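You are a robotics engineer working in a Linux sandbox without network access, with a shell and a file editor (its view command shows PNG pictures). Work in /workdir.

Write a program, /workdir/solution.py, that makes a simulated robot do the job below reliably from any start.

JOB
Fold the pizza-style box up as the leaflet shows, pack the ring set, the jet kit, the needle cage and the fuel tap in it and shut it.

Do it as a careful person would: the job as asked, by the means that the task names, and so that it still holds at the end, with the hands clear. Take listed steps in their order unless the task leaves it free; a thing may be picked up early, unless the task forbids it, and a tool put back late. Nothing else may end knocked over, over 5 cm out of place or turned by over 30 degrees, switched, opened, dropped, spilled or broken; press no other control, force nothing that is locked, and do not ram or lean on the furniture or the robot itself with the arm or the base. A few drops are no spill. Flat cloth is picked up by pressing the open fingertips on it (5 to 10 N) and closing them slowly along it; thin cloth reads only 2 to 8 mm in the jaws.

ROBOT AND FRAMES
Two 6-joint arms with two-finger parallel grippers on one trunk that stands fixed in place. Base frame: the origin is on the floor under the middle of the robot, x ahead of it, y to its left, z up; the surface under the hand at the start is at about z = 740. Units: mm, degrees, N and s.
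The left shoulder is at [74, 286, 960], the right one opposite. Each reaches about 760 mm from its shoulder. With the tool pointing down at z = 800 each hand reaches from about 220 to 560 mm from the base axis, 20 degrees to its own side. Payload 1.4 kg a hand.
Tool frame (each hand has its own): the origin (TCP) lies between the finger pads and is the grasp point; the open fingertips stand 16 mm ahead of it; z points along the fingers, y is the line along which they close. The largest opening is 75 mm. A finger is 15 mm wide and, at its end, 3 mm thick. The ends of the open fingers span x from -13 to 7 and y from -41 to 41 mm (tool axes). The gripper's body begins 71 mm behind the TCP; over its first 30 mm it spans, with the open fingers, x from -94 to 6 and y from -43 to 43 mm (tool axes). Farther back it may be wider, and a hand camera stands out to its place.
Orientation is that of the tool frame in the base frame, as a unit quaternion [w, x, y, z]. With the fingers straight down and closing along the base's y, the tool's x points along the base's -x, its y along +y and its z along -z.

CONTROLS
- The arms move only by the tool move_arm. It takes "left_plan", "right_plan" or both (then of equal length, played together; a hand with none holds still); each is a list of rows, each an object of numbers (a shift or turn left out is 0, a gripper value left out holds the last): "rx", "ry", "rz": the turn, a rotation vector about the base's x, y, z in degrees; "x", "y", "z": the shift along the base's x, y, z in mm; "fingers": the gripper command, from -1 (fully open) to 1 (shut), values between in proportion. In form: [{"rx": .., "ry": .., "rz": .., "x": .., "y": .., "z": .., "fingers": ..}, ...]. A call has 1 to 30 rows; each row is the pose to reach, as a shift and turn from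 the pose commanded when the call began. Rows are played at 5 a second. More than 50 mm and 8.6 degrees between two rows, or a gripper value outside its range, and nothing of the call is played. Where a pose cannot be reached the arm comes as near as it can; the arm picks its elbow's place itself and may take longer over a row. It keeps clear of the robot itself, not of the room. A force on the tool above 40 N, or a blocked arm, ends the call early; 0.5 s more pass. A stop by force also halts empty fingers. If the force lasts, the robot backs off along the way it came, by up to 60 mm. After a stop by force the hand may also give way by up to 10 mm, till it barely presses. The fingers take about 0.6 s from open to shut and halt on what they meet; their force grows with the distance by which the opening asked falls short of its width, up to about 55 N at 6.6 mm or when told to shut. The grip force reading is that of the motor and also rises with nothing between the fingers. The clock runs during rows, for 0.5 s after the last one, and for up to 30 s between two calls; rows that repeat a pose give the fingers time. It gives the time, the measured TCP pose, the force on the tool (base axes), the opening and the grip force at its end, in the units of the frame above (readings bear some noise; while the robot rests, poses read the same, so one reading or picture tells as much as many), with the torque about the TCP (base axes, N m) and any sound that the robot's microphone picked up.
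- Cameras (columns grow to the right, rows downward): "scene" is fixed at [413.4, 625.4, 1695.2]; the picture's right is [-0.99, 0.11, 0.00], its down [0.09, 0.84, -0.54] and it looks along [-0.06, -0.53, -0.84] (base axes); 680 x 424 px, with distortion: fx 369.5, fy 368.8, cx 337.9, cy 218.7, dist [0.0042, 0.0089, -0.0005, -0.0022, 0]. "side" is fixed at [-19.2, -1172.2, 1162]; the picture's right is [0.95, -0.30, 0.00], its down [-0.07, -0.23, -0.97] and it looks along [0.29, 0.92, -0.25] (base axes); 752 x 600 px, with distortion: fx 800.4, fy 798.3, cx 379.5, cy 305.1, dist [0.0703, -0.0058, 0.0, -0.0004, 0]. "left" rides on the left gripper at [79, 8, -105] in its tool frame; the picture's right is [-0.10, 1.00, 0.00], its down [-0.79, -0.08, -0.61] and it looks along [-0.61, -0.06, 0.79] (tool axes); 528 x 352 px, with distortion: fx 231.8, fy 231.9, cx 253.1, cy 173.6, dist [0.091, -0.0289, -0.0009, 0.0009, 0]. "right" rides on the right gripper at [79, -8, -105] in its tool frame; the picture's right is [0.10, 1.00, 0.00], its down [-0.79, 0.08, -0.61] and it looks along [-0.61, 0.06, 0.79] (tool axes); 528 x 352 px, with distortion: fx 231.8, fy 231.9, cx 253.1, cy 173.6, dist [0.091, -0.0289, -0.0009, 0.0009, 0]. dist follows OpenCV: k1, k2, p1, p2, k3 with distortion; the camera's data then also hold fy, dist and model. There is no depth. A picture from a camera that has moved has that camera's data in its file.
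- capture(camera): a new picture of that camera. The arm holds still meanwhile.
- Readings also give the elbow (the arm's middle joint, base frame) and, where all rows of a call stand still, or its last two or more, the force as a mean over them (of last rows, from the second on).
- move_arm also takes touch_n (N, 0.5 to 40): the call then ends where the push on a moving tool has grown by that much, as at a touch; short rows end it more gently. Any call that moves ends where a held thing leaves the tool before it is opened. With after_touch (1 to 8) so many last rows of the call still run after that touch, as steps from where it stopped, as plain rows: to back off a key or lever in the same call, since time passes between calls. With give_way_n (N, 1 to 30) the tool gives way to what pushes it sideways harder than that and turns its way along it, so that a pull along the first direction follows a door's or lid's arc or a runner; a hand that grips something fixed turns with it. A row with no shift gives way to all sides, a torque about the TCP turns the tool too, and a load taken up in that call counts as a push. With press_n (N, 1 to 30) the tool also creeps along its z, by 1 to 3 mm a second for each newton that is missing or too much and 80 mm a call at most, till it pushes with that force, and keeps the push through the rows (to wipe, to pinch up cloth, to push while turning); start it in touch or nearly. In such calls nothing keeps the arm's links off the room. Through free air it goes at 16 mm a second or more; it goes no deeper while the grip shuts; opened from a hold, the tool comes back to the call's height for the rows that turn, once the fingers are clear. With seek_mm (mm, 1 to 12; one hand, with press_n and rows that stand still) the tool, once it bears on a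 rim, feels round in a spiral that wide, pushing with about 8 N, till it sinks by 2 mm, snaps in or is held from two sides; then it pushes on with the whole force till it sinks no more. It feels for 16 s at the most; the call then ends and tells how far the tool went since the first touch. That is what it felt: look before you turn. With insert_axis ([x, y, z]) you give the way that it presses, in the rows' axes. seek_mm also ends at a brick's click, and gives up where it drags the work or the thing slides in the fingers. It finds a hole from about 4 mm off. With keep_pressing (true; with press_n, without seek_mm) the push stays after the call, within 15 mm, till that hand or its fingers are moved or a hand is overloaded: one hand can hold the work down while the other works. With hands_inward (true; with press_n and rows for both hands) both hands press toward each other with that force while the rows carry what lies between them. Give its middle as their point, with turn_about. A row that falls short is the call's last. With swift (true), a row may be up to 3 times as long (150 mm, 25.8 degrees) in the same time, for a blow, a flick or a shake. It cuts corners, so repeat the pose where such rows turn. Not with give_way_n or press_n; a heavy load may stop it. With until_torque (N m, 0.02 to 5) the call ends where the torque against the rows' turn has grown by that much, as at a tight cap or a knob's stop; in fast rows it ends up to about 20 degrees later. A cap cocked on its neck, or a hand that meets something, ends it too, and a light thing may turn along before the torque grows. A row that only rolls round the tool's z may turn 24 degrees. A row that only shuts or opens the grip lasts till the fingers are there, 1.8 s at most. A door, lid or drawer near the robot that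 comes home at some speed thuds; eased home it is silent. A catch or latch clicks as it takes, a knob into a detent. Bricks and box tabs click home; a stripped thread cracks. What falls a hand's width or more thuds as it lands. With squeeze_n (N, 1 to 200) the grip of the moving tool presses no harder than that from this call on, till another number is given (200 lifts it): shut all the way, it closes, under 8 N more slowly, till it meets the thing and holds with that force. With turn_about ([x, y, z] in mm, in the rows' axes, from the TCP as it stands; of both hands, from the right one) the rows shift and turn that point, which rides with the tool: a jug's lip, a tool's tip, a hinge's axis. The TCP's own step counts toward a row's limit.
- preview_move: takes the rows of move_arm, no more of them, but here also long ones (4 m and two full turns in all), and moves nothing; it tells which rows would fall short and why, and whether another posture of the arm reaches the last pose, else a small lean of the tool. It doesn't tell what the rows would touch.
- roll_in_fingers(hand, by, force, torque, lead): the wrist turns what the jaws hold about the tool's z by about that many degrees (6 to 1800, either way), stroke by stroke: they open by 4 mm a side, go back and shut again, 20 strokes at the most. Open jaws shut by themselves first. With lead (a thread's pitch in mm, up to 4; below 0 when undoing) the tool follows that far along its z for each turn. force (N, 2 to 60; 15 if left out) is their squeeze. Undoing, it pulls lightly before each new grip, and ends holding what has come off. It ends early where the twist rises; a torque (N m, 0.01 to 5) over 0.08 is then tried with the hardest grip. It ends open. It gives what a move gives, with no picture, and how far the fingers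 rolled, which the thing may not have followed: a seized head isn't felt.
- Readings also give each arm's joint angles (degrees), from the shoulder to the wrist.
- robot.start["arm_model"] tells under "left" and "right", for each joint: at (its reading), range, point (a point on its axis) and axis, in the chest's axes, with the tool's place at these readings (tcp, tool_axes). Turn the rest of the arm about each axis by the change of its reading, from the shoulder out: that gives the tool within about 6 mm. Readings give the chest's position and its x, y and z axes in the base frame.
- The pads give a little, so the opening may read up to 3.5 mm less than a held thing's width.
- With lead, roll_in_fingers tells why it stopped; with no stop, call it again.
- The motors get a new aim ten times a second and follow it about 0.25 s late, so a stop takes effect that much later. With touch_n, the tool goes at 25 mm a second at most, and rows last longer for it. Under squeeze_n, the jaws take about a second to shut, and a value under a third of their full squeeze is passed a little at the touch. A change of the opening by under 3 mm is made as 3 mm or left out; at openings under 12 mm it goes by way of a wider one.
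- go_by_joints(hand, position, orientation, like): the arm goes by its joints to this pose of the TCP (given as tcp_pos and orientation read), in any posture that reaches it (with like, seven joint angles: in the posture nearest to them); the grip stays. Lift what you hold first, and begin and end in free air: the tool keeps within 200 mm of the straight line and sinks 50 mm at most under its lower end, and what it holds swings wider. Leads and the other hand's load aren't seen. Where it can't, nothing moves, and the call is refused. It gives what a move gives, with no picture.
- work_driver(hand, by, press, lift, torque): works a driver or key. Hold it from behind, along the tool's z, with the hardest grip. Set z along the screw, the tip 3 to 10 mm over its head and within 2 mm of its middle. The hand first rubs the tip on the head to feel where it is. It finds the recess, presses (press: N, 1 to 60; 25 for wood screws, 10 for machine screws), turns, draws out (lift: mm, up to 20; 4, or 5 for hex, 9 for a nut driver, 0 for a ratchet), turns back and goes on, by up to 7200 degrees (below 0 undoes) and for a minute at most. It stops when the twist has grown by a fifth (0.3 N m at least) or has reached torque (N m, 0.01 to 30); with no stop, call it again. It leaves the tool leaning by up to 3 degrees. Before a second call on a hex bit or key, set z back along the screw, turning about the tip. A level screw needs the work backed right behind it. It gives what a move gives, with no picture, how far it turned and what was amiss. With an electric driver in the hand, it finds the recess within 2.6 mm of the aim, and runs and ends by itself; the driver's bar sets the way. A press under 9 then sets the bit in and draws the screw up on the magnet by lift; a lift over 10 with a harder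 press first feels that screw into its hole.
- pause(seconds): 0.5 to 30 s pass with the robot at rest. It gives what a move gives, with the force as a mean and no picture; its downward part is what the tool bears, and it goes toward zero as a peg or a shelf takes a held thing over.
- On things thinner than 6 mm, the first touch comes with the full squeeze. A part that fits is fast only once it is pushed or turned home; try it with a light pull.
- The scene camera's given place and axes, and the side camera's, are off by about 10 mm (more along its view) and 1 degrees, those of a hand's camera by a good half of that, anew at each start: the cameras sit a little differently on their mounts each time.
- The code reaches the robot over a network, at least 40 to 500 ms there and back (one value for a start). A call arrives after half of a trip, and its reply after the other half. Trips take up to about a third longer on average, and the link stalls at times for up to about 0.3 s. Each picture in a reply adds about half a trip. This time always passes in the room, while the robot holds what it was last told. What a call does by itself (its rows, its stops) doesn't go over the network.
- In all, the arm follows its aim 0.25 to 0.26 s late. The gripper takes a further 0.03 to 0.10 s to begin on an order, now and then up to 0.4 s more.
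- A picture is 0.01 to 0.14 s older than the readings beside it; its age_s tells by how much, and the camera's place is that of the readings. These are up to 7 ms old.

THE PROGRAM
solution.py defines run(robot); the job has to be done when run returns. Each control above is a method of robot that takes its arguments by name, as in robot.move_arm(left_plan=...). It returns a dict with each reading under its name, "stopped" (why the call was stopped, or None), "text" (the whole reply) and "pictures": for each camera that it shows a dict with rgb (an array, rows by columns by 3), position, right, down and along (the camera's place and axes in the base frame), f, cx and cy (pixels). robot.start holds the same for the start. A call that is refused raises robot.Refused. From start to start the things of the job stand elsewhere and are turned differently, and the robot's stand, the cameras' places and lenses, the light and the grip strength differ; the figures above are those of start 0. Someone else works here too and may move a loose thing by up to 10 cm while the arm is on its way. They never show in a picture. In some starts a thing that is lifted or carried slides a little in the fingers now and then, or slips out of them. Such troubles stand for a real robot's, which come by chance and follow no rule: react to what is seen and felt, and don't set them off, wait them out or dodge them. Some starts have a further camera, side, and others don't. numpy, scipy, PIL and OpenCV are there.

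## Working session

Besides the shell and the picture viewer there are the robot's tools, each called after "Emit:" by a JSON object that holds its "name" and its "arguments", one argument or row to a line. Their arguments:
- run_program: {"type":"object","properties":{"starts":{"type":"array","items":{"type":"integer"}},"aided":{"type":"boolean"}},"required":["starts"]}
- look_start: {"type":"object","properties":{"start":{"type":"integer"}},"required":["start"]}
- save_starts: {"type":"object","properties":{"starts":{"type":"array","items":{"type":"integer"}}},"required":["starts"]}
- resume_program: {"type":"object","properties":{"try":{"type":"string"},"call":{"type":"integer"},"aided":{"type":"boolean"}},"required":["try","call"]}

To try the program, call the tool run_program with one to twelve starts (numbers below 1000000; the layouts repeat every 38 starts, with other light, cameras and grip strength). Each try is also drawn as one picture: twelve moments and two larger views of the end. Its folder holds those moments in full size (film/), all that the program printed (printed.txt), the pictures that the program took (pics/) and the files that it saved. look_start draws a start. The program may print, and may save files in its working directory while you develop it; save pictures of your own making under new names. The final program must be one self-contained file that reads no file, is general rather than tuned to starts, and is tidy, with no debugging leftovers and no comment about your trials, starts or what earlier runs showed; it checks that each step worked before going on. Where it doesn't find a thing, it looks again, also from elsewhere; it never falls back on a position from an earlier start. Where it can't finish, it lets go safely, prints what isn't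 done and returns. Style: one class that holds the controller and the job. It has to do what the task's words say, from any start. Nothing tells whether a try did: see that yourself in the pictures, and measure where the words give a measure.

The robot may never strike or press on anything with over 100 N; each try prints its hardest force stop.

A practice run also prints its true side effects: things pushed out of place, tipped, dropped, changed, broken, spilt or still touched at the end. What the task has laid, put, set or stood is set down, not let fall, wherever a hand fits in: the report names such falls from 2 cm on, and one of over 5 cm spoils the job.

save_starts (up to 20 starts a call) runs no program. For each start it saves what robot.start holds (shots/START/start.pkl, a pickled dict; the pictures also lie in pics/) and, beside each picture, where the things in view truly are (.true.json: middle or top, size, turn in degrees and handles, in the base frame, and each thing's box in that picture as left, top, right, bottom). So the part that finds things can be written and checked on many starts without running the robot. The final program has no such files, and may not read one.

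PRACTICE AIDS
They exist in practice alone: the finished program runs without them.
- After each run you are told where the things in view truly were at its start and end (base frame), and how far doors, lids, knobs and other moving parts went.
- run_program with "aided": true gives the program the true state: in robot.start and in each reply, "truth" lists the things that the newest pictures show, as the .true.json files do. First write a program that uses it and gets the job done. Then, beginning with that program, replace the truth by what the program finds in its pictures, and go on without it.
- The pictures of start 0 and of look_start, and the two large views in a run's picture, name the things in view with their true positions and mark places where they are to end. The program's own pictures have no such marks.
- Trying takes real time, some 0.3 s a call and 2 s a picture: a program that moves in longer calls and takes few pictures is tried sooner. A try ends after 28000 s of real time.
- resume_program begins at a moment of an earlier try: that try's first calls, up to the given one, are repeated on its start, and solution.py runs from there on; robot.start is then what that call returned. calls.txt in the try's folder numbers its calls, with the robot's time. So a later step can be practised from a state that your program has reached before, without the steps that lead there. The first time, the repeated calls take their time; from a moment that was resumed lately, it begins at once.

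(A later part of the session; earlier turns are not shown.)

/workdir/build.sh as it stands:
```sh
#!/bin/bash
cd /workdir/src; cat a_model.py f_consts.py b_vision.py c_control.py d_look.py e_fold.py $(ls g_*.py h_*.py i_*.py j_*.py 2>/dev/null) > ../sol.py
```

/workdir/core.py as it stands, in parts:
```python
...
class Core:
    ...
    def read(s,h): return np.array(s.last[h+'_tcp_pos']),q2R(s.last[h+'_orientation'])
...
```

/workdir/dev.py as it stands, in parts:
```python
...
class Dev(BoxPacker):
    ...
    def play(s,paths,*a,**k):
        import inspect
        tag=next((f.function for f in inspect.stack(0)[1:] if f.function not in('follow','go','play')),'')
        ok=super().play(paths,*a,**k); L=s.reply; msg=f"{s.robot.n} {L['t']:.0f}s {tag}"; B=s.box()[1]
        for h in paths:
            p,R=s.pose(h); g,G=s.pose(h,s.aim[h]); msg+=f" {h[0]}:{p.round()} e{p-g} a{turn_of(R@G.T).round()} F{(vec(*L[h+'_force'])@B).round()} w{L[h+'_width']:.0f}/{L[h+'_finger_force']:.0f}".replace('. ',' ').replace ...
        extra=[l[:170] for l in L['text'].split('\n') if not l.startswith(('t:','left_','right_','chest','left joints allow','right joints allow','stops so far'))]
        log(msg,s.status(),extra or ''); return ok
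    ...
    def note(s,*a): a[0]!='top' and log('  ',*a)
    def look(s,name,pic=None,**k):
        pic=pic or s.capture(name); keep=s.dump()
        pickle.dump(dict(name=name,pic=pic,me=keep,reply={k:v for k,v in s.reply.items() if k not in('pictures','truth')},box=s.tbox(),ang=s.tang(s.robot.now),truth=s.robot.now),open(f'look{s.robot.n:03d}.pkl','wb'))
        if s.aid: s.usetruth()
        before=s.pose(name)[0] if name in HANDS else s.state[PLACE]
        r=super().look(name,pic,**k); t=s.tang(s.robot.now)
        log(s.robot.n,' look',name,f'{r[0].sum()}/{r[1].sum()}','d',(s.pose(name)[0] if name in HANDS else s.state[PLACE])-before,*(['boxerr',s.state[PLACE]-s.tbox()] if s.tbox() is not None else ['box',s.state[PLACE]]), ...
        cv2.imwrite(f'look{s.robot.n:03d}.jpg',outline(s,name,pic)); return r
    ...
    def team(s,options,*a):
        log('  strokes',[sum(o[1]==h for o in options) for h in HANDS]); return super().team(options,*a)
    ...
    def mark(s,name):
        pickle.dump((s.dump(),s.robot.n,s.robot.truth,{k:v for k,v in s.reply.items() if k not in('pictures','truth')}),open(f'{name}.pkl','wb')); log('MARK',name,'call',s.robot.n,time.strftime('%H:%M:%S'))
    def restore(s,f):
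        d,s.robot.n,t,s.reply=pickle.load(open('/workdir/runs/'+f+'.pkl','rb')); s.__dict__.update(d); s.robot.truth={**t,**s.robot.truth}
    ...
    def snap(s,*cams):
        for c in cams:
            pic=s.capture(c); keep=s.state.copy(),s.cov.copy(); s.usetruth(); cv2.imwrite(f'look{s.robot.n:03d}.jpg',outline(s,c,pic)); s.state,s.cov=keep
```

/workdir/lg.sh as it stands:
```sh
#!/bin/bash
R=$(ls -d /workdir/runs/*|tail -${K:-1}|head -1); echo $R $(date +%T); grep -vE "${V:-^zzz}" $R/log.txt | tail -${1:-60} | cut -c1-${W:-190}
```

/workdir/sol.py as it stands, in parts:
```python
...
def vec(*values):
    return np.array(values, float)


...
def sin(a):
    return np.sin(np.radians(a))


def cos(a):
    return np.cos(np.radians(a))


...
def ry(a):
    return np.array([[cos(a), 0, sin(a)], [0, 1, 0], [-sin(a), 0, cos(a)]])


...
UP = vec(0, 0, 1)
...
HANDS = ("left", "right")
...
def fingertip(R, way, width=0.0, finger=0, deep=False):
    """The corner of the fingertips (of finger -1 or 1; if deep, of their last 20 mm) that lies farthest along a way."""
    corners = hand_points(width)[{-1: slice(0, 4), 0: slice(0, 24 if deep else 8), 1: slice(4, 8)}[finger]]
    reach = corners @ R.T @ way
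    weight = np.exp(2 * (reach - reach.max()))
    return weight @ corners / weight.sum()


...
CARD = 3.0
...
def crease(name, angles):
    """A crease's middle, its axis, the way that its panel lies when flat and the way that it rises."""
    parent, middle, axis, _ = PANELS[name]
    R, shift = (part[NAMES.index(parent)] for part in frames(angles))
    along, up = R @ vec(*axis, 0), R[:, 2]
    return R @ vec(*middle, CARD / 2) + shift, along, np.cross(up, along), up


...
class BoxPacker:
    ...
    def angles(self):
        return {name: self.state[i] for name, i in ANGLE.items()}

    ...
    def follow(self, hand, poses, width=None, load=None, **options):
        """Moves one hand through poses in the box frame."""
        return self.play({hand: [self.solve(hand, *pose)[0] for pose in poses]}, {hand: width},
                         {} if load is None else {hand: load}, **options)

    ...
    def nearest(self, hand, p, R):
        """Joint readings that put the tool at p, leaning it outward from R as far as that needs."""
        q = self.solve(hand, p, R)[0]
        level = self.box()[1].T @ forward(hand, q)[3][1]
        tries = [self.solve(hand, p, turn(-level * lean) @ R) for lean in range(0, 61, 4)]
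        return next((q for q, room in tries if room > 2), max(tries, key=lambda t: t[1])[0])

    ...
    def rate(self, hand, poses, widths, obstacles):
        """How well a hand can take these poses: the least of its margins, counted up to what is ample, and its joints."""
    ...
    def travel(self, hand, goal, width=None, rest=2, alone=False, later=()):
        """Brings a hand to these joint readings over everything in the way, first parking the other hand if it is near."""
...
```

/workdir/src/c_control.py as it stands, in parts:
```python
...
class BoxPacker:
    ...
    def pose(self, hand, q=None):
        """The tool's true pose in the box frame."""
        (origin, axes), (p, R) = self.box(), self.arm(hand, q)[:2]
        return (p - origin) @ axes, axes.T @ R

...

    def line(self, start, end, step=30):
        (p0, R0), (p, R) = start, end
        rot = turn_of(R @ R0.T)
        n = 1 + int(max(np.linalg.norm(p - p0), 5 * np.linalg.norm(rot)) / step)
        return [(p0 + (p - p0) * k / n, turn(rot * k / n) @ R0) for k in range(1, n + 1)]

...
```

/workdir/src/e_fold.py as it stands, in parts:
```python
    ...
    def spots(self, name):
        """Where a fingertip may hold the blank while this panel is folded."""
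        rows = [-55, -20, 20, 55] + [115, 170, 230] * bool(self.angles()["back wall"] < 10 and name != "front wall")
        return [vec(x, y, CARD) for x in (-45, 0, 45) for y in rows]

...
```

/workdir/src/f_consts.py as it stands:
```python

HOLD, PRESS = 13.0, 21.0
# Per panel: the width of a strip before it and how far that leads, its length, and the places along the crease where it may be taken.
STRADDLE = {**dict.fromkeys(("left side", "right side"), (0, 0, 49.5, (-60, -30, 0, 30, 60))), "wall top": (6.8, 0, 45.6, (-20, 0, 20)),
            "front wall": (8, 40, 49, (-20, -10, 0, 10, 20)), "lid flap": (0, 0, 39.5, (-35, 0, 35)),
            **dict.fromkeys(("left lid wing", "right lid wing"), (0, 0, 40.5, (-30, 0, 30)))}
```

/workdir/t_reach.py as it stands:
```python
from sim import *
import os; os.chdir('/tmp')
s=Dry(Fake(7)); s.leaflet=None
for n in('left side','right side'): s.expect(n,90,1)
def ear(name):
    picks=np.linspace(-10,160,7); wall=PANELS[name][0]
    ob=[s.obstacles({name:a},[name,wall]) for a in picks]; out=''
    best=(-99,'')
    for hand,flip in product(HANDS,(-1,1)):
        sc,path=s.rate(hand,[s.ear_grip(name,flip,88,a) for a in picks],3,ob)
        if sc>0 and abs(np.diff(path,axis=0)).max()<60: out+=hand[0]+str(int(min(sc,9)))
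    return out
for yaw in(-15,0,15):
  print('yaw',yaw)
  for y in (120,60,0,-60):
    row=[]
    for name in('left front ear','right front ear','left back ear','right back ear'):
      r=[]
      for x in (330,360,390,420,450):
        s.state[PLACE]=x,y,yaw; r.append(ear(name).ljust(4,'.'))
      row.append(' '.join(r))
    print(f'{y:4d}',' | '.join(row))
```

```bash
cd /workdir
cat > src/g_front.py <<'E'

    def fork(self, flip, lean, along, s, z, tilt, width):
        """The pose whose leading fingertip stands s before the front wall's crease and z over it, with the other finger behind it."""
        middle, axis, out, up = crease("front wall", {})
        closing, pointing = flip * (up * sin(tilt) - out * cos(tilt)), -out * sin(tilt) - up * cos(tilt)
        R = np.c_[np.cross(closing, pointing), closing, pointing] @ ry(lean)
        tip = fingertip(R, pointing) * (1, 0, 1) + (0, flip * width / 2, 0)
        return (middle + axis * along + out * s + up * z - R @ tip, R), tip

    def rolling(self, wall, roll, tilt, gap, force, reach=26):
        """The fork's place, tilt, opening and push for these angles of the front wall and of what hangs on it."""
        top, way = wall + min(0.72 * roll, 90), wall + roll
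        push = vec(-sin(way), cos(way))
        tip = 49 * vec(cos(wall), sin(wall)) + 6.8 * vec(cos(top), sin(top)) + reach * vec(cos(way), sin(way)) - push * CARD / 2
        behind = vec(cos(tilt), -sin(tilt))
        tip += behind * np.interp(way - tilt, (100, 150), (3, 0)) * 1
        width = 0 if gap is None else (gap + CARD / 2 - tip @ (sin(wall), -cos(wall))) / (behind @ (sin(wall), -cos(wall)))
        return (*tip, tilt, np.clip(width, 0, 50), *(push * force if way < 180 else (0, -force)), wall, roll)

    def roll_front(self, k=0):
        """Scoops the front flaps up, lays them over the ears and pinches them till their tabs click."""
        bent = self.angles()["wall top"] + self.angles()["inner wall"]
        edge = 49 + 55 * cos(bent)
        steps = [(edge + 12, 5.5, 48, 0, 0, 0, 0, bent), (edge, 5.5, 48, 0, 0, 0, 0, bent), (edge - 12, 6.5, 48, 0, -1, 0, 0, bent)]
        steps += [self.rolling(*step) for step in (
            (2, 30, 48, None, 1), (12, 32, 48, None, 1), (24, 34, 48, None, 1), (36, 37, 47, None, 1.2), (48, 41, 46, 12, 1.4), (60, 46, 44, 12, 1.5),
            (70, 52, 42, 10, 1.7), (78, 60, 40, 8, 2), (83, 70, 36, 7, 2.5), (85, 80, 32, 5, 3.5), (86, 92, 28, 3, 5), (87, 106, 22, 1, 6), (88, 122, 15, 0, 7),
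            (89, 140, 8, 0, 7), (90, 160, 0, -1, 7), (90, 180, 0, -2, 7))]
        touched = ["front wall", "wall top", "inner wall", "left front ear", "right front ear"]
        picks = [steps[i] for i in (0, 2, 7, 13, -1)]
        obstacles = [self.obstacles({"front wall": wall, "wall top": top / 2, "inner wall": top / 2}, touched) for *_, wall, top in picks]
        options = []
        for hand, flip, lean, along in product(HANDS, (-1, 1), (-30, -15, 0, 15, 30), (-10, 0, 10)):
            poses = [self.fork(flip, lean, along, *step[:4])[0] for step in picks]
            score, path = self.rate(hand, poses, [step[3] for step in picks], obstacles)
            if score > 0:
                options.append((score - abs(lean) / 5 - abs(along) / 10, hand, path, [(poses[2][0], vec(0, 4, 0))], (flip, lean, along)))
        hand, grip = self.team(options, self.spots("floor"), obstacles[-1:], "reach the front wall with both hands")
        self.note(hand, grip, np.array(steps).round()[:, [0, 1, 3]].T)
        poses, tips = zip(*(self.fork(*grip, *step[:4]) for step in steps))
        loads = [np.r_[0, -step[4], step[5], tip] for step, tip in zip(steps, tips)]
        widths = [step[3] for step in steps]
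        p, R = poses[0]
        self.travel(hand, self.nearest(hand, p + UP * 20, R), 0)
        self.look(hand)
        for a, b in ((0, 9), (9, 11), (11, 12), (12, 13), (13, 14), (14, 15), (15, 16), (16, 17), (17, 19)):
            self.follow(hand, poses[a:b], widths[a:b], loads[a:b])
        self.follow(hand, [poses[-1]] * 3, 0)
        self.snap(hand)
        p, R = poses[-1]
        self.follow(hand, [(p + UP * z, R) for z in (0, 0, 20, 50, 70)], 30, np.zeros(6), free=True)
        self.snap(hand)
E
./build.sh
cat > solution.py <<'E'
import sys; sys.path.insert(0,'/workdir')
from dev import *
def run(robot):
    s=Dev(robot); s.restore('033_start7/top')
    s.roll_front(); s.mark('front')
E
python3 sim.py 7 2>&1 | head -8 | cut -c1-400
```

```text
start 09:01:24
strokes [0, 9]
choose reach the front wall with both hands 9 37.8 right [1. 115. 19.] 74 3
1 travel left 3 [-0. 114. 35.] [29. 45. 90. 44. 88. 12.] room 28 gap 148 clr 37
4 team left 10 [-0. 114. 19.] [29. 47. 91. 42. 88. 12.] room 28 gap 148 clr 21
right (1, 0, 0) [[113. 101. 89. 80. 75. 66. 54. 38. 21. 4. -9. -20. -25. -29. -30. -28. -24. -17. -8.] [6. 6. 6. 15. 29. 44. 57. 67. 73. 73. 70. 66. 61. 54. 46. 38. 30. 25. 23.] [0. 0. 0. 0. 0. 0. 0. 30. 33. 35. 38. 41. 41. 40. 37. 32. 26. 18. 8.]]
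7 travel right 10 [0. -216. 37.] [-5. 60. 74. 61. 43. -23.] room 19 gap 151 clr 14
10 roll_front right 9 [0. -134. 74.] [6. 47. 86. 48. 45. -6.] room 20 gap 162 clr 0
```

Emit:
{"name": "resume_program", "arguments": {
  "try": "033_start7",
  "call": 104,
  "aided": true
}}

```text
start 7: the program ran to its end; ended at 342 s after 17 calls; force stops 0; side effects: po box inner is still touched; po box back is still touched; picture: runs/035_start7/film.png
truly, at the start (base frame, mm): pizza-style box middle [380.0, 66.0, 741.0], turned 10.0 degrees; ring set middle [274.0, -379.0, 749.0], turned 7.0 degrees; pizza-style box inside top [379.0, 67.0, 743.0], turned 10.0 degrees; jet kit middle [302.0, -273.0, 750.0], turned 102.0 degrees; needle cage middle [389.0, -245.0, 750.0], turned -100.0 degrees; fuel tap middle [463.0, -367.0, 750.0], turned -101.0 degrees; pizza-style box left side middle [270.0, 47.0, 741.0], turned to 0.0 degrees (shut 90.0, open 0.0); pizza-style box left front ear middle [289.0, -69.0, 741.0], turned to -0.0 degrees (shut 90.0, open 0.0); pizza-style box front wall middle [399.0, -49.0, 741.0], turned to -0.0 degrees (shut 90.0, open 0.0); pizza-style box wall top middle [403.0, -77.0, 741.0], turned to -0.0 degrees (shut 90.0, open 0.0); pizza-style box inner wall middle [408.0, -104.0, 741.0], turned to 0.0 degrees (shut 90.0, open 0.0); pizza-style box left back ear middle [251.0, 161.0, 741.0], turned to 0.0 degrees (shut 90.0, open 0.0); pizza-style box back wall middle [360.0, 180.0, 741.0], turned to -0.0 degrees (shut 90.0, open 0.0); pizza-style box right side middle [489.0, 84.0, 741.0], turned to 0.0 degrees (shut 90.0, open 0.0); pizza-style box right front ear middle [508.0, -32.0, 741.0], turned to -0.0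 degrees (shut 90.0, open 0.0); pizza-style box right back ear middle [470.0, 198.0, 741.0], turned to 0.0 degrees (shut 90.0, open 0.0)
truly, at the end (base frame, mm): pizza-style box middle [405.0, -13.0, 741.0], turned 11.0 degrees; ring set middle [274.0, -379.0, 749.0], turned 7.0 degrees; pizza-style box inside top [404.0, -11.0, 743.0], turned 11.0 degrees; jet kit middle [302.0, -273.0, 750.0], turned 102.0 degrees; needle cage middle [389.0, -246.0, 750.0], turned -99.0 degrees; fuel tap middle [463.0, -367.0, 750.0], turned -101.0 degrees; pizza-style box back wall middle [383.0, 101.0, 741.0], turned to 0.0 degrees (shut 90.0, open 0.0); pizza-style box inner wall middle [421.0, -97.0, 817.0], turned to 8.4 degrees (shut 90.0, open 0.0); pizza-style box wall top middle [423.0, -111.0, 793.0], turned to 33.1 degrees (shut 90.0, open 0.0); pizza-style box front wall middle [423.0, -107.0, 766.0], turned to 79.1 degrees (shut 90.0, open 0.0); pizza-style box left back ear middle [290.0, 83.0, 765.0], turned to 0.1 degrees (shut 90.0, open 0.0); pizza-style box right back ear middle [477.0, 119.0, 764.0], turned to -3.3 degrees (shut 90.0, open 0.0); pizza-style box left front ear middle [355.0, -114.0, 774.0], turned to 86.1 degrees (shut 90.0, open 0.0); pizza-style box right front ear middle [487.0, -86.0, 774.0], turned to 91.9 degrees (shut 90.0, open 0.0); pizza-style box lid middle [362.0, 210.0, 742.0], turned to 0.0 degrees (shut 90.0, open 0.0); pizza-style box left side middle [311.0, -31.0, 765.0], turned to 70.3 degrees (shut 90.0, open 0.0)
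truly, parts that move: pizza-style box left side turns from 90 (shut) to 0 (open) degrees: 0 at the start, 0 to 78.4 on the way, 70.3 at the end; pizza-style box left front ear turns from 90 (shut) to 0 (open) degrees: -0 at the start, -0 to 149.4 on the way, 86.1 at the end; pizza-style box front wall turns from 90 (shut) to 0 (open) degrees: -0 at the start, -0.2 to 103.9 on the way, 79.1 at the end; pizza-style box wall top turns from 90 (shut) to 0 (open) degrees: -0 at the start, -0 to 58.1 on the way, 33.1 at the end; pizza-style box inner wall turns from 90 (shut) to 0 (open) degrees: 0 at the start, -0.2 to 22.6 on the way, 8.4 at the end; pizza-style box left back ear turns from 90 (shut) to 0 (open) degrees: 0 at the start, 0 to 0.1 on the way, 0.1 at the end; pizza-style box back wall turns from 90 (shut) to 0 (open) degrees: -0 at the start, -0.1 to 2 on the way, 0 at the end; pizza-style box right side turns from 90 (shut) to 0 (open) degrees: 0 at the start, 0 to 76 on the way, 76 at the end
```

```bash
cd /workdir; V="strokes|look" ./lg.sh 16
```

```text
/workdir/runs/035_start7 09:04:04
105 317s travel l:[0 115 36] e[-0.7 0.3 0.6] a[-1 0 0] F[-4 4 1] w0/39 | 404 -13 11 RS=76
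106 320s team l:[-3 117 17] e[-3.6 2.3 -1.9] a[0 0 0] F[3 0 18] w0/40 | 404 -13 11
right (1, 0, 0) [[113. 101. 89. 80. 75. 66. 54. 38. 21. 4. -9. -20. -25. -29. -30. -28. -24. -17. -8.] [6. 6. 6. 15. 29. 44. 57. 67. 73. 73. 70. 66. 61. 54. 46. 38. 30. 25. 23.] [0. 0. 0. 0.
107 323s travel r:[-3 -221 34] e[-3.5 -3.9 -3.9] a[-1 0 0] F[0 2 2] w0/42 | 404 -13 11
109 327s roll_front r:[0 -137 71] e[-1 -1.8 -3.8] a[-1 0 0] F[8 -5 -2] w33/0 | 404 -13 11 t2 FW=61 WT=25 IW=12 BW=2
110 329s roll_front r:[-2 -107 67] e[-3 -0.3 -5.3] a[-1 0 0] F[8 -4 -1] w39/0 | 404 -13 11 LFE=94 RFE=95 FW=91 WT=23 IW=10 BW=0
111 330s roll_front r:[-2 -103 66] e[-2.8 -4.3 -2.2] a[0 1 0] F[-1 -4 1] w42/0 | 404 -13 11 LFE=112 RFE=108 FW=94 WT=28
112 331s roll_front r:[-2 -97 65] e[-2.8 -4.8 -0.1] a[0 1 0] F[-1 -3 3] w42/0 | 404 -13 11 LS=74 LFE=127 RFE=130 FW=98 WT=34 IW=14
113 332s roll_front r:[-2 -92 62] e[-2.6 -3.8 1.2] a[1 1 0] F[-7 -3 10] w42/1 | 404 -13 11 LS=71 LFE=138 RFE=148 FW=101 WT=41 IW=15
114 334s roll_front r:[-2 -87 62] e[-2.7 -2.2 5.4] a[2 1 0] F[-4 -5 12] w37/1 | 404 -13 11 LFE=141 FW=103 WT=50
115 335s roll_front r:[-2 -83 64] e[-3 -0.1 13.2] a[2 1 0] F[-5 -4 15] w32/1 | 404 -13 11 LFE=145 RFE=146 WT=51
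116 336s roll_front r:[-2 -78 66] e[-2.5 4.4 19.4] a[3 1 -1] F[-6 -4 18] w26/0 | 404 -13 11 LFE=148 RFE=147
117 337s roll_front r:[-2 -70 67] e[-2.9 16.7 25.9] a[6 1 0] F[-3 0 22] w8/2 | 405 -13 11 WT=55 IW=12
118 339s roll_front r:[-2 -68 67] e[-2.6 18.9 26.2] a[6 0 0] F[1 1 23] w0/41 | 405 -13 11 LFE=149 RFE=149 WT=58 IW=10
120 342s roll_front r:[1 -92 112] e[0.4 -4.7 1 ] a[-1 0 0] F[-1 0 -3] w30/0 | 405 -13 11 LFE=86 RFE=92 FW=79 WT=33 IW=8
MARK front call 121 09:03:30
```

```bash
cd /workdir; python3 - <<'E'
s=open('src/c_control.py').read()
s=s.replace('''    def line(self, start''','''    def steer(self, hand, poses, widths, loads, ends):
        """Like follow, but in parts that end at these rows; each part makes up for the lag that the last one left."""
        offset = np.zeros(3)
        for a, b in zip((0, *ends), (*ends, len(poses))):
            self.follow(hand, [(p + offset, R) for p, R in poses[a:b]], widths[a:b], loads[a:b])
            offset = np.clip(offset + 0.7 * (poses[b - 1][0] - self.pose(hand)[0]), -10, 10)

    def line(self, start''')
open('src/c_control.py','w').write(s)
s=open('src/g_front.py').read()
a=s.index("            (2, 30, 48"); b=s.index("        touched = ")
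s=s[:a]+'''            (2, 28, 48, None, 1.2, 28), (12, 30, 48, None, 1.3, 30), (24, 32, 48, None, 1.4, 33), (36, 36, 47, None, 1.5, 35), (48, 41, 46, 12, 1.6, 37),
            (59, 47, 44, 12, 1.7, 37), (68, 54, 42, 10, 1.8, 37), (75, 63, 40, 8, 2, 37), (80, 74, 36, 7, 2.5, 36), (84, 84, 32, 5, 3, 35), (86, 95, 28, 3, 5, 33),
            (87, 108, 22, 1, 6, 30), (88, 122, 15, 0, 7, 28), (89, 140, 8, 0, 7, 26), (90, 160, 0, -1, 7, 26), (90, 180, 0, -2, 7, 26))]
'''+s[b:]
a=s.index("        for a, b in ((0, 9)"); b=s.index("        self.follow(hand, [poses[-1]] * 3, 0)")
s=s[:a]+"        self.steer(hand, poses, widths, loads, (3, 6, 8, 10, 11, 12, 13, 14, 15, 16, 17))\n"+s[b:]
s=s.replace(", np.array(steps).round()[:, [0, 1, 3]].T","")
open('src/g_front.py','w').write(s)
s=open('dev.py').read()
s=s.replace("not in('follow','go','play')","not in('follow','go','play','steer')")
open('dev.py','w').write(s)
E
./build.sh; python3 sim.py 7 2>&1 | tail -2 | cut -c1-400
```

```text
MARK front
 2.4878087043762207
```

Emit:
{"name": "resume_program", "arguments": {
  "try": "033_start7",
  "call": 104,
  "aided": true
}}

```text
start 7: the program ran to its end; ended at 345 s after 20 calls; force stops 1, the hardest at 40 N; side effects: po box inner is still touched; po box back is still touched; picture: runs/036_start7/film.png
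truly, at the start (base frame, mm): pizza-style box middle [380.0, 66.0, 741.0], turned 10.0 degrees; ring set middle [274.0, -379.0, 749.0], turned 7.0 degrees; pizza-style box inside top [379.0, 67.0, 743.0], turned 10.0 degrees; jet kit middle [302.0, -273.0, 750.0], turned 102.0 degrees; needle cage middle [389.0, -245.0, 750.0], turned -100.0 degrees; fuel tap middle [463.0, -367.0, 750.0], turned -101.0 degrees; pizza-style box left side middle [270.0, 47.0, 741.0], turned to 0.0 degrees (shut 90.0, open 0.0); pizza-style box left front ear middle [289.0, -69.0, 741.0], turned to -0.0 degrees (shut 90.0, open 0.0); pizza-style box front wall middle [399.0, -49.0, 741.0], turned to -0.0 degrees (shut 90.0, open 0.0); pizza-style box wall top middle [403.0, -77.0, 741.0], turned to -0.0 degrees (shut 90.0, open 0.0); pizza-style box inner wall middle [408.0, -104.0, 741.0], turned to 0.0 degrees (shut 90.0, open 0.0); pizza-style box left back ear middle [251.0, 161.0, 741.0], turned to 0.0 degrees (shut 90.0, open 0.0); pizza-style box back wall middle [360.0, 180.0, 741.0], turned to -0.0 degrees (shut 90.0, open 0.0); pizza-style box right side middle [489.0, 84.0, 741.0], turned to 0.0 degrees (shut 90.0, open 0.0); pizza-style box right front ear middle [508.0, -32.0, 741.0], turned to -0.0 degrees (shut 90.0, open 0.0); pizza-style box right back ear middle [470.0, 198.0, 741.0], turned to 0.0 degrees (shut 90.0, open 0.0)
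truly, at the end (base frame, mm): pizza-style box middle [405.0, -7.0, 742.0], turned 11.0 degrees; ring set middle [274.0, -379.0, 749.0], turned 7.0 degrees; pizza-style box inside top [405.0, -6.0, 743.0], turned 11.0 degrees; jet kit middle [302.0, -273.0, 750.0], turned 102.0 degrees; needle cage middle [389.0, -246.0, 750.0], turned -99.0 degrees; fuel tap middle [463.0, -367.0, 750.0], turned -101.0 degrees; pizza-style box back wall middle [383.0, 107.0, 741.0], turned to 0.3 degrees (shut 90.0, open 0.0); pizza-style box inner wall middle [422.0, -93.0, 817.0], turned to 14.8 degrees (shut 90.0, open 0.0); pizza-style box wall top middle [424.0, -107.0, 793.0], turned to 32.4 degrees (shut 90.0, open 0.0); pizza-style box front wall middle [424.0, -103.0, 766.0], turned to 76.1 degrees (shut 90.0, open 0.0); pizza-style box left back ear middle [293.0, 89.0, 765.0], turned to 0.3 degrees (shut 90.0, open 0.0); pizza-style box right back ear middle [473.0, 124.0, 765.0], turned to -3.3 degrees (shut 90.0, open 0.0); pizza-style box left front ear middle [361.0, -107.0, 772.0], turned to 86.2 degrees (shut 90.0, open 0.0); pizza-style box right front ear middle [482.0, -81.0, 771.0], turned to 91.8 degrees (shut 90.0, open 0.0); pizza-style box lid middle [361.0, 216.0, 741.0], turned to -0.0 degrees (shut 90.0, open 0.0); pizza-style box left side middle [316.0, -25.0, 766.0], turned to 79.3 degrees (shut 90.0, open 0.0)
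truly, parts that move: pizza-style box left side turns from 90 (shut) to 0 (open) degrees: 0 at the start, 0 to 81.7 on the way, 79.3 at the end; pizza-style box left front ear turns from 90 (shut) to 0 (open) degrees: -0 at the start, -0 to 116 on the way, 86.2 at the end; pizza-style box front wall turns from 90 (shut) to 0 (open) degrees: -0 at the start, -0.2 to 94.6 on the way, 76.1 at the end; pizza-style box wall top turns from 90 (shut) to 0 (open) degrees: -0 at the start, -0 to 58.5 on the way, 32.4 at the end; pizza-style box inner wall turns from 90 (shut) to 0 (open) degrees: 0 at the start, 0 to 32.3 on the way, 14.8 at the end; pizza-style box left back ear turns from 90 (shut) to 0 (open) degrees: 0 at the start, 0 to 0.3 on the way, 0.3 at the end; pizza-style box back wall turns from 90 (shut) to 0 (open) degrees: -0 at the start, -0 to 2.6 on the way, 0.3 at the end; pizza-style box right side turns from 90 (shut) to 0 (open) degrees: 0 at the start, 0 to 81.9 on the way, 81.2 at the end
```

```bash
cd /workdir; V="strokes|look" ./lg.sh 16
```

```text
/workdir/runs/036_start7 09:07:49
107 323s travel r:[-5 -220 33] e[-5.3 -3.5 -4.4] a[0 1 0] F[-2 3 3] w0/42 | 404 -13 11
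109 326s roll_front r:[-5 -191 15] e[-5.4 1.4 -3.5] a[0 1 0] F[7 -4 -4] w0/43 | 404 -13 11 WT=15 IW=8
110 327s roll_front r:[0 -175 61] e[-4.4 0.7 -2.6] a[0 1 0] F[8 -7 -3] w0/43 | 404 -13 11 t3 LS=76 FW=13 WT=25 IW=12 BW=3
111 329s roll_front r:[2 -156 77] e[-2.9 -0.3 -3.3] a[0 1 0] F[7 -6 -3] w37/0 | 404 -13 11 t3 FW=42 WT=29 IW=14
112 330s roll_front r:[1 -117 81] e[-2.8 2.2 -2.7] a[0 0 0] F[9 -3 -1] w45/0 | 404 -13 11 FW=74 BW=-0
113 331s roll_front r:[1 -105 78] e[-2.3 2.6 -0.2] a[1 1 0] F[7 -3 -1] w49/0 | 404 -13 11 LFE=89 FW=85
114 332s roll_front r:[2 -95 72] e[-1.7 2.7 1.5] a[1 0 0] F[6 -2 2] w49/0 | 404 -13 11 LFE=101 RFE=103 FW=93 WT=31
115 334s roll_front r:[1 -88 65] e[-1.4 2.6 2.8] a[2 1 0] F[3 -3 5] w49/0 | 404 -13 11 LFE=109 RFE=110 FW=94 WT=42 IW=20
116 335s roll_front r:[1 -86 62] e[-0.9 1.7 7 ] a[2 1 0] F[-8 -3 10] w49/2 | 404 -13 11 LS=78 LFE=113 RFE=114 WT=48 IW=23
117 336s roll_front r:[1 -81 62] e[-0.5 3.5 14.5] a[4 1 0] F[-2 -5 17] w40/2 | 404 -13 11 LS=80 LFE=115 RFE=116 WT=53 IW=25
118 337s roll_front r:[1 -78 63] e[-0.2 7.3 23.7] a[6 1 -1] F[-2 -5 20] w34/2 | 404 -13 11 WT=54 IW=27
119 338s roll_front r:[2 -78 65] e[0.5 11 29.1] a[5 0 -1] F[-7 -5 21] w28/5 | 404 -13 11 LS=82 FW=93 WT=53 IW=32
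120 340s roll_front r:[2 -81 71] e[-0.2 1.2 0.5] a[0 0 0] F[2 0 4] w14/0 | 405 -13 11 RS=82 LFE=114 RFE=114 WT=58 IW=21 ['stopped in row 2 (right hand): the force on the tool passed its limi
121 342s roll_front r:[2 -77 72] e[1.7 10.4 31.5] a[4 -1 0] F[-9 -4 15] w0/41 | 405 -13 11 LFE=103 RFE=102 WT=51
123 344s roll_front r:[3 -89 107] e[2.5 -1.7 -3.6] a[1 0 0] F[0 -2 -3] w30/0 | 405 -7 11 LS=79 LFE=86 RFE=92 FW=76 WT=32 IW=15
MARK front call 124 09:07:13
```

```bash
cd /workdir && ls && wc -l src/* dev.py && cat build.sh lg.sh
```

```text
__pycache__
build.sh
core.py
dev.py
geo0.py
lg.sh
lib.py
mont.py
pics
rect0.py
rect1.py
runs
shots
show.sh
sim.py
sol.py
solution.py
src
start0
t_ekf.py
t_env.py
t_fing.py
t_fing2.py
t_fit.py
t_id.py
t_id2.py
t_id3.py
t_id4.py
t_id5.py
t_prev.py
t_prev2.py
t_reach.py
t_str.py
v
vis.py
  216 src/a_model.py
  124 src/b_vision.py
  239 src/c_control.py
  106 src/d_look.py
  276 src/e_fold.py
    6 src/f_consts.py
   51 src/g_front.py
  166 src/old_e_fold.txt
   73 dev.py
 1257 total
#!/bin/bash
cd /workdir/src; cat a_model.py f_consts.py b_vision.py c_control.py d_look.py e_fold.py $(ls g_*.py h_*.py i_*.py j_*.py 2>/dev/null) > ../sol.py
#!/bin/bash
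R=$(ls -d /workdir/runs/*|tail -${K:-1}|head -1); echo $R $(date +%T); grep -vE "${V:-^zzz}" $R/log.txt | tail -${1:-60} | cut -c1-${W:-190}
```

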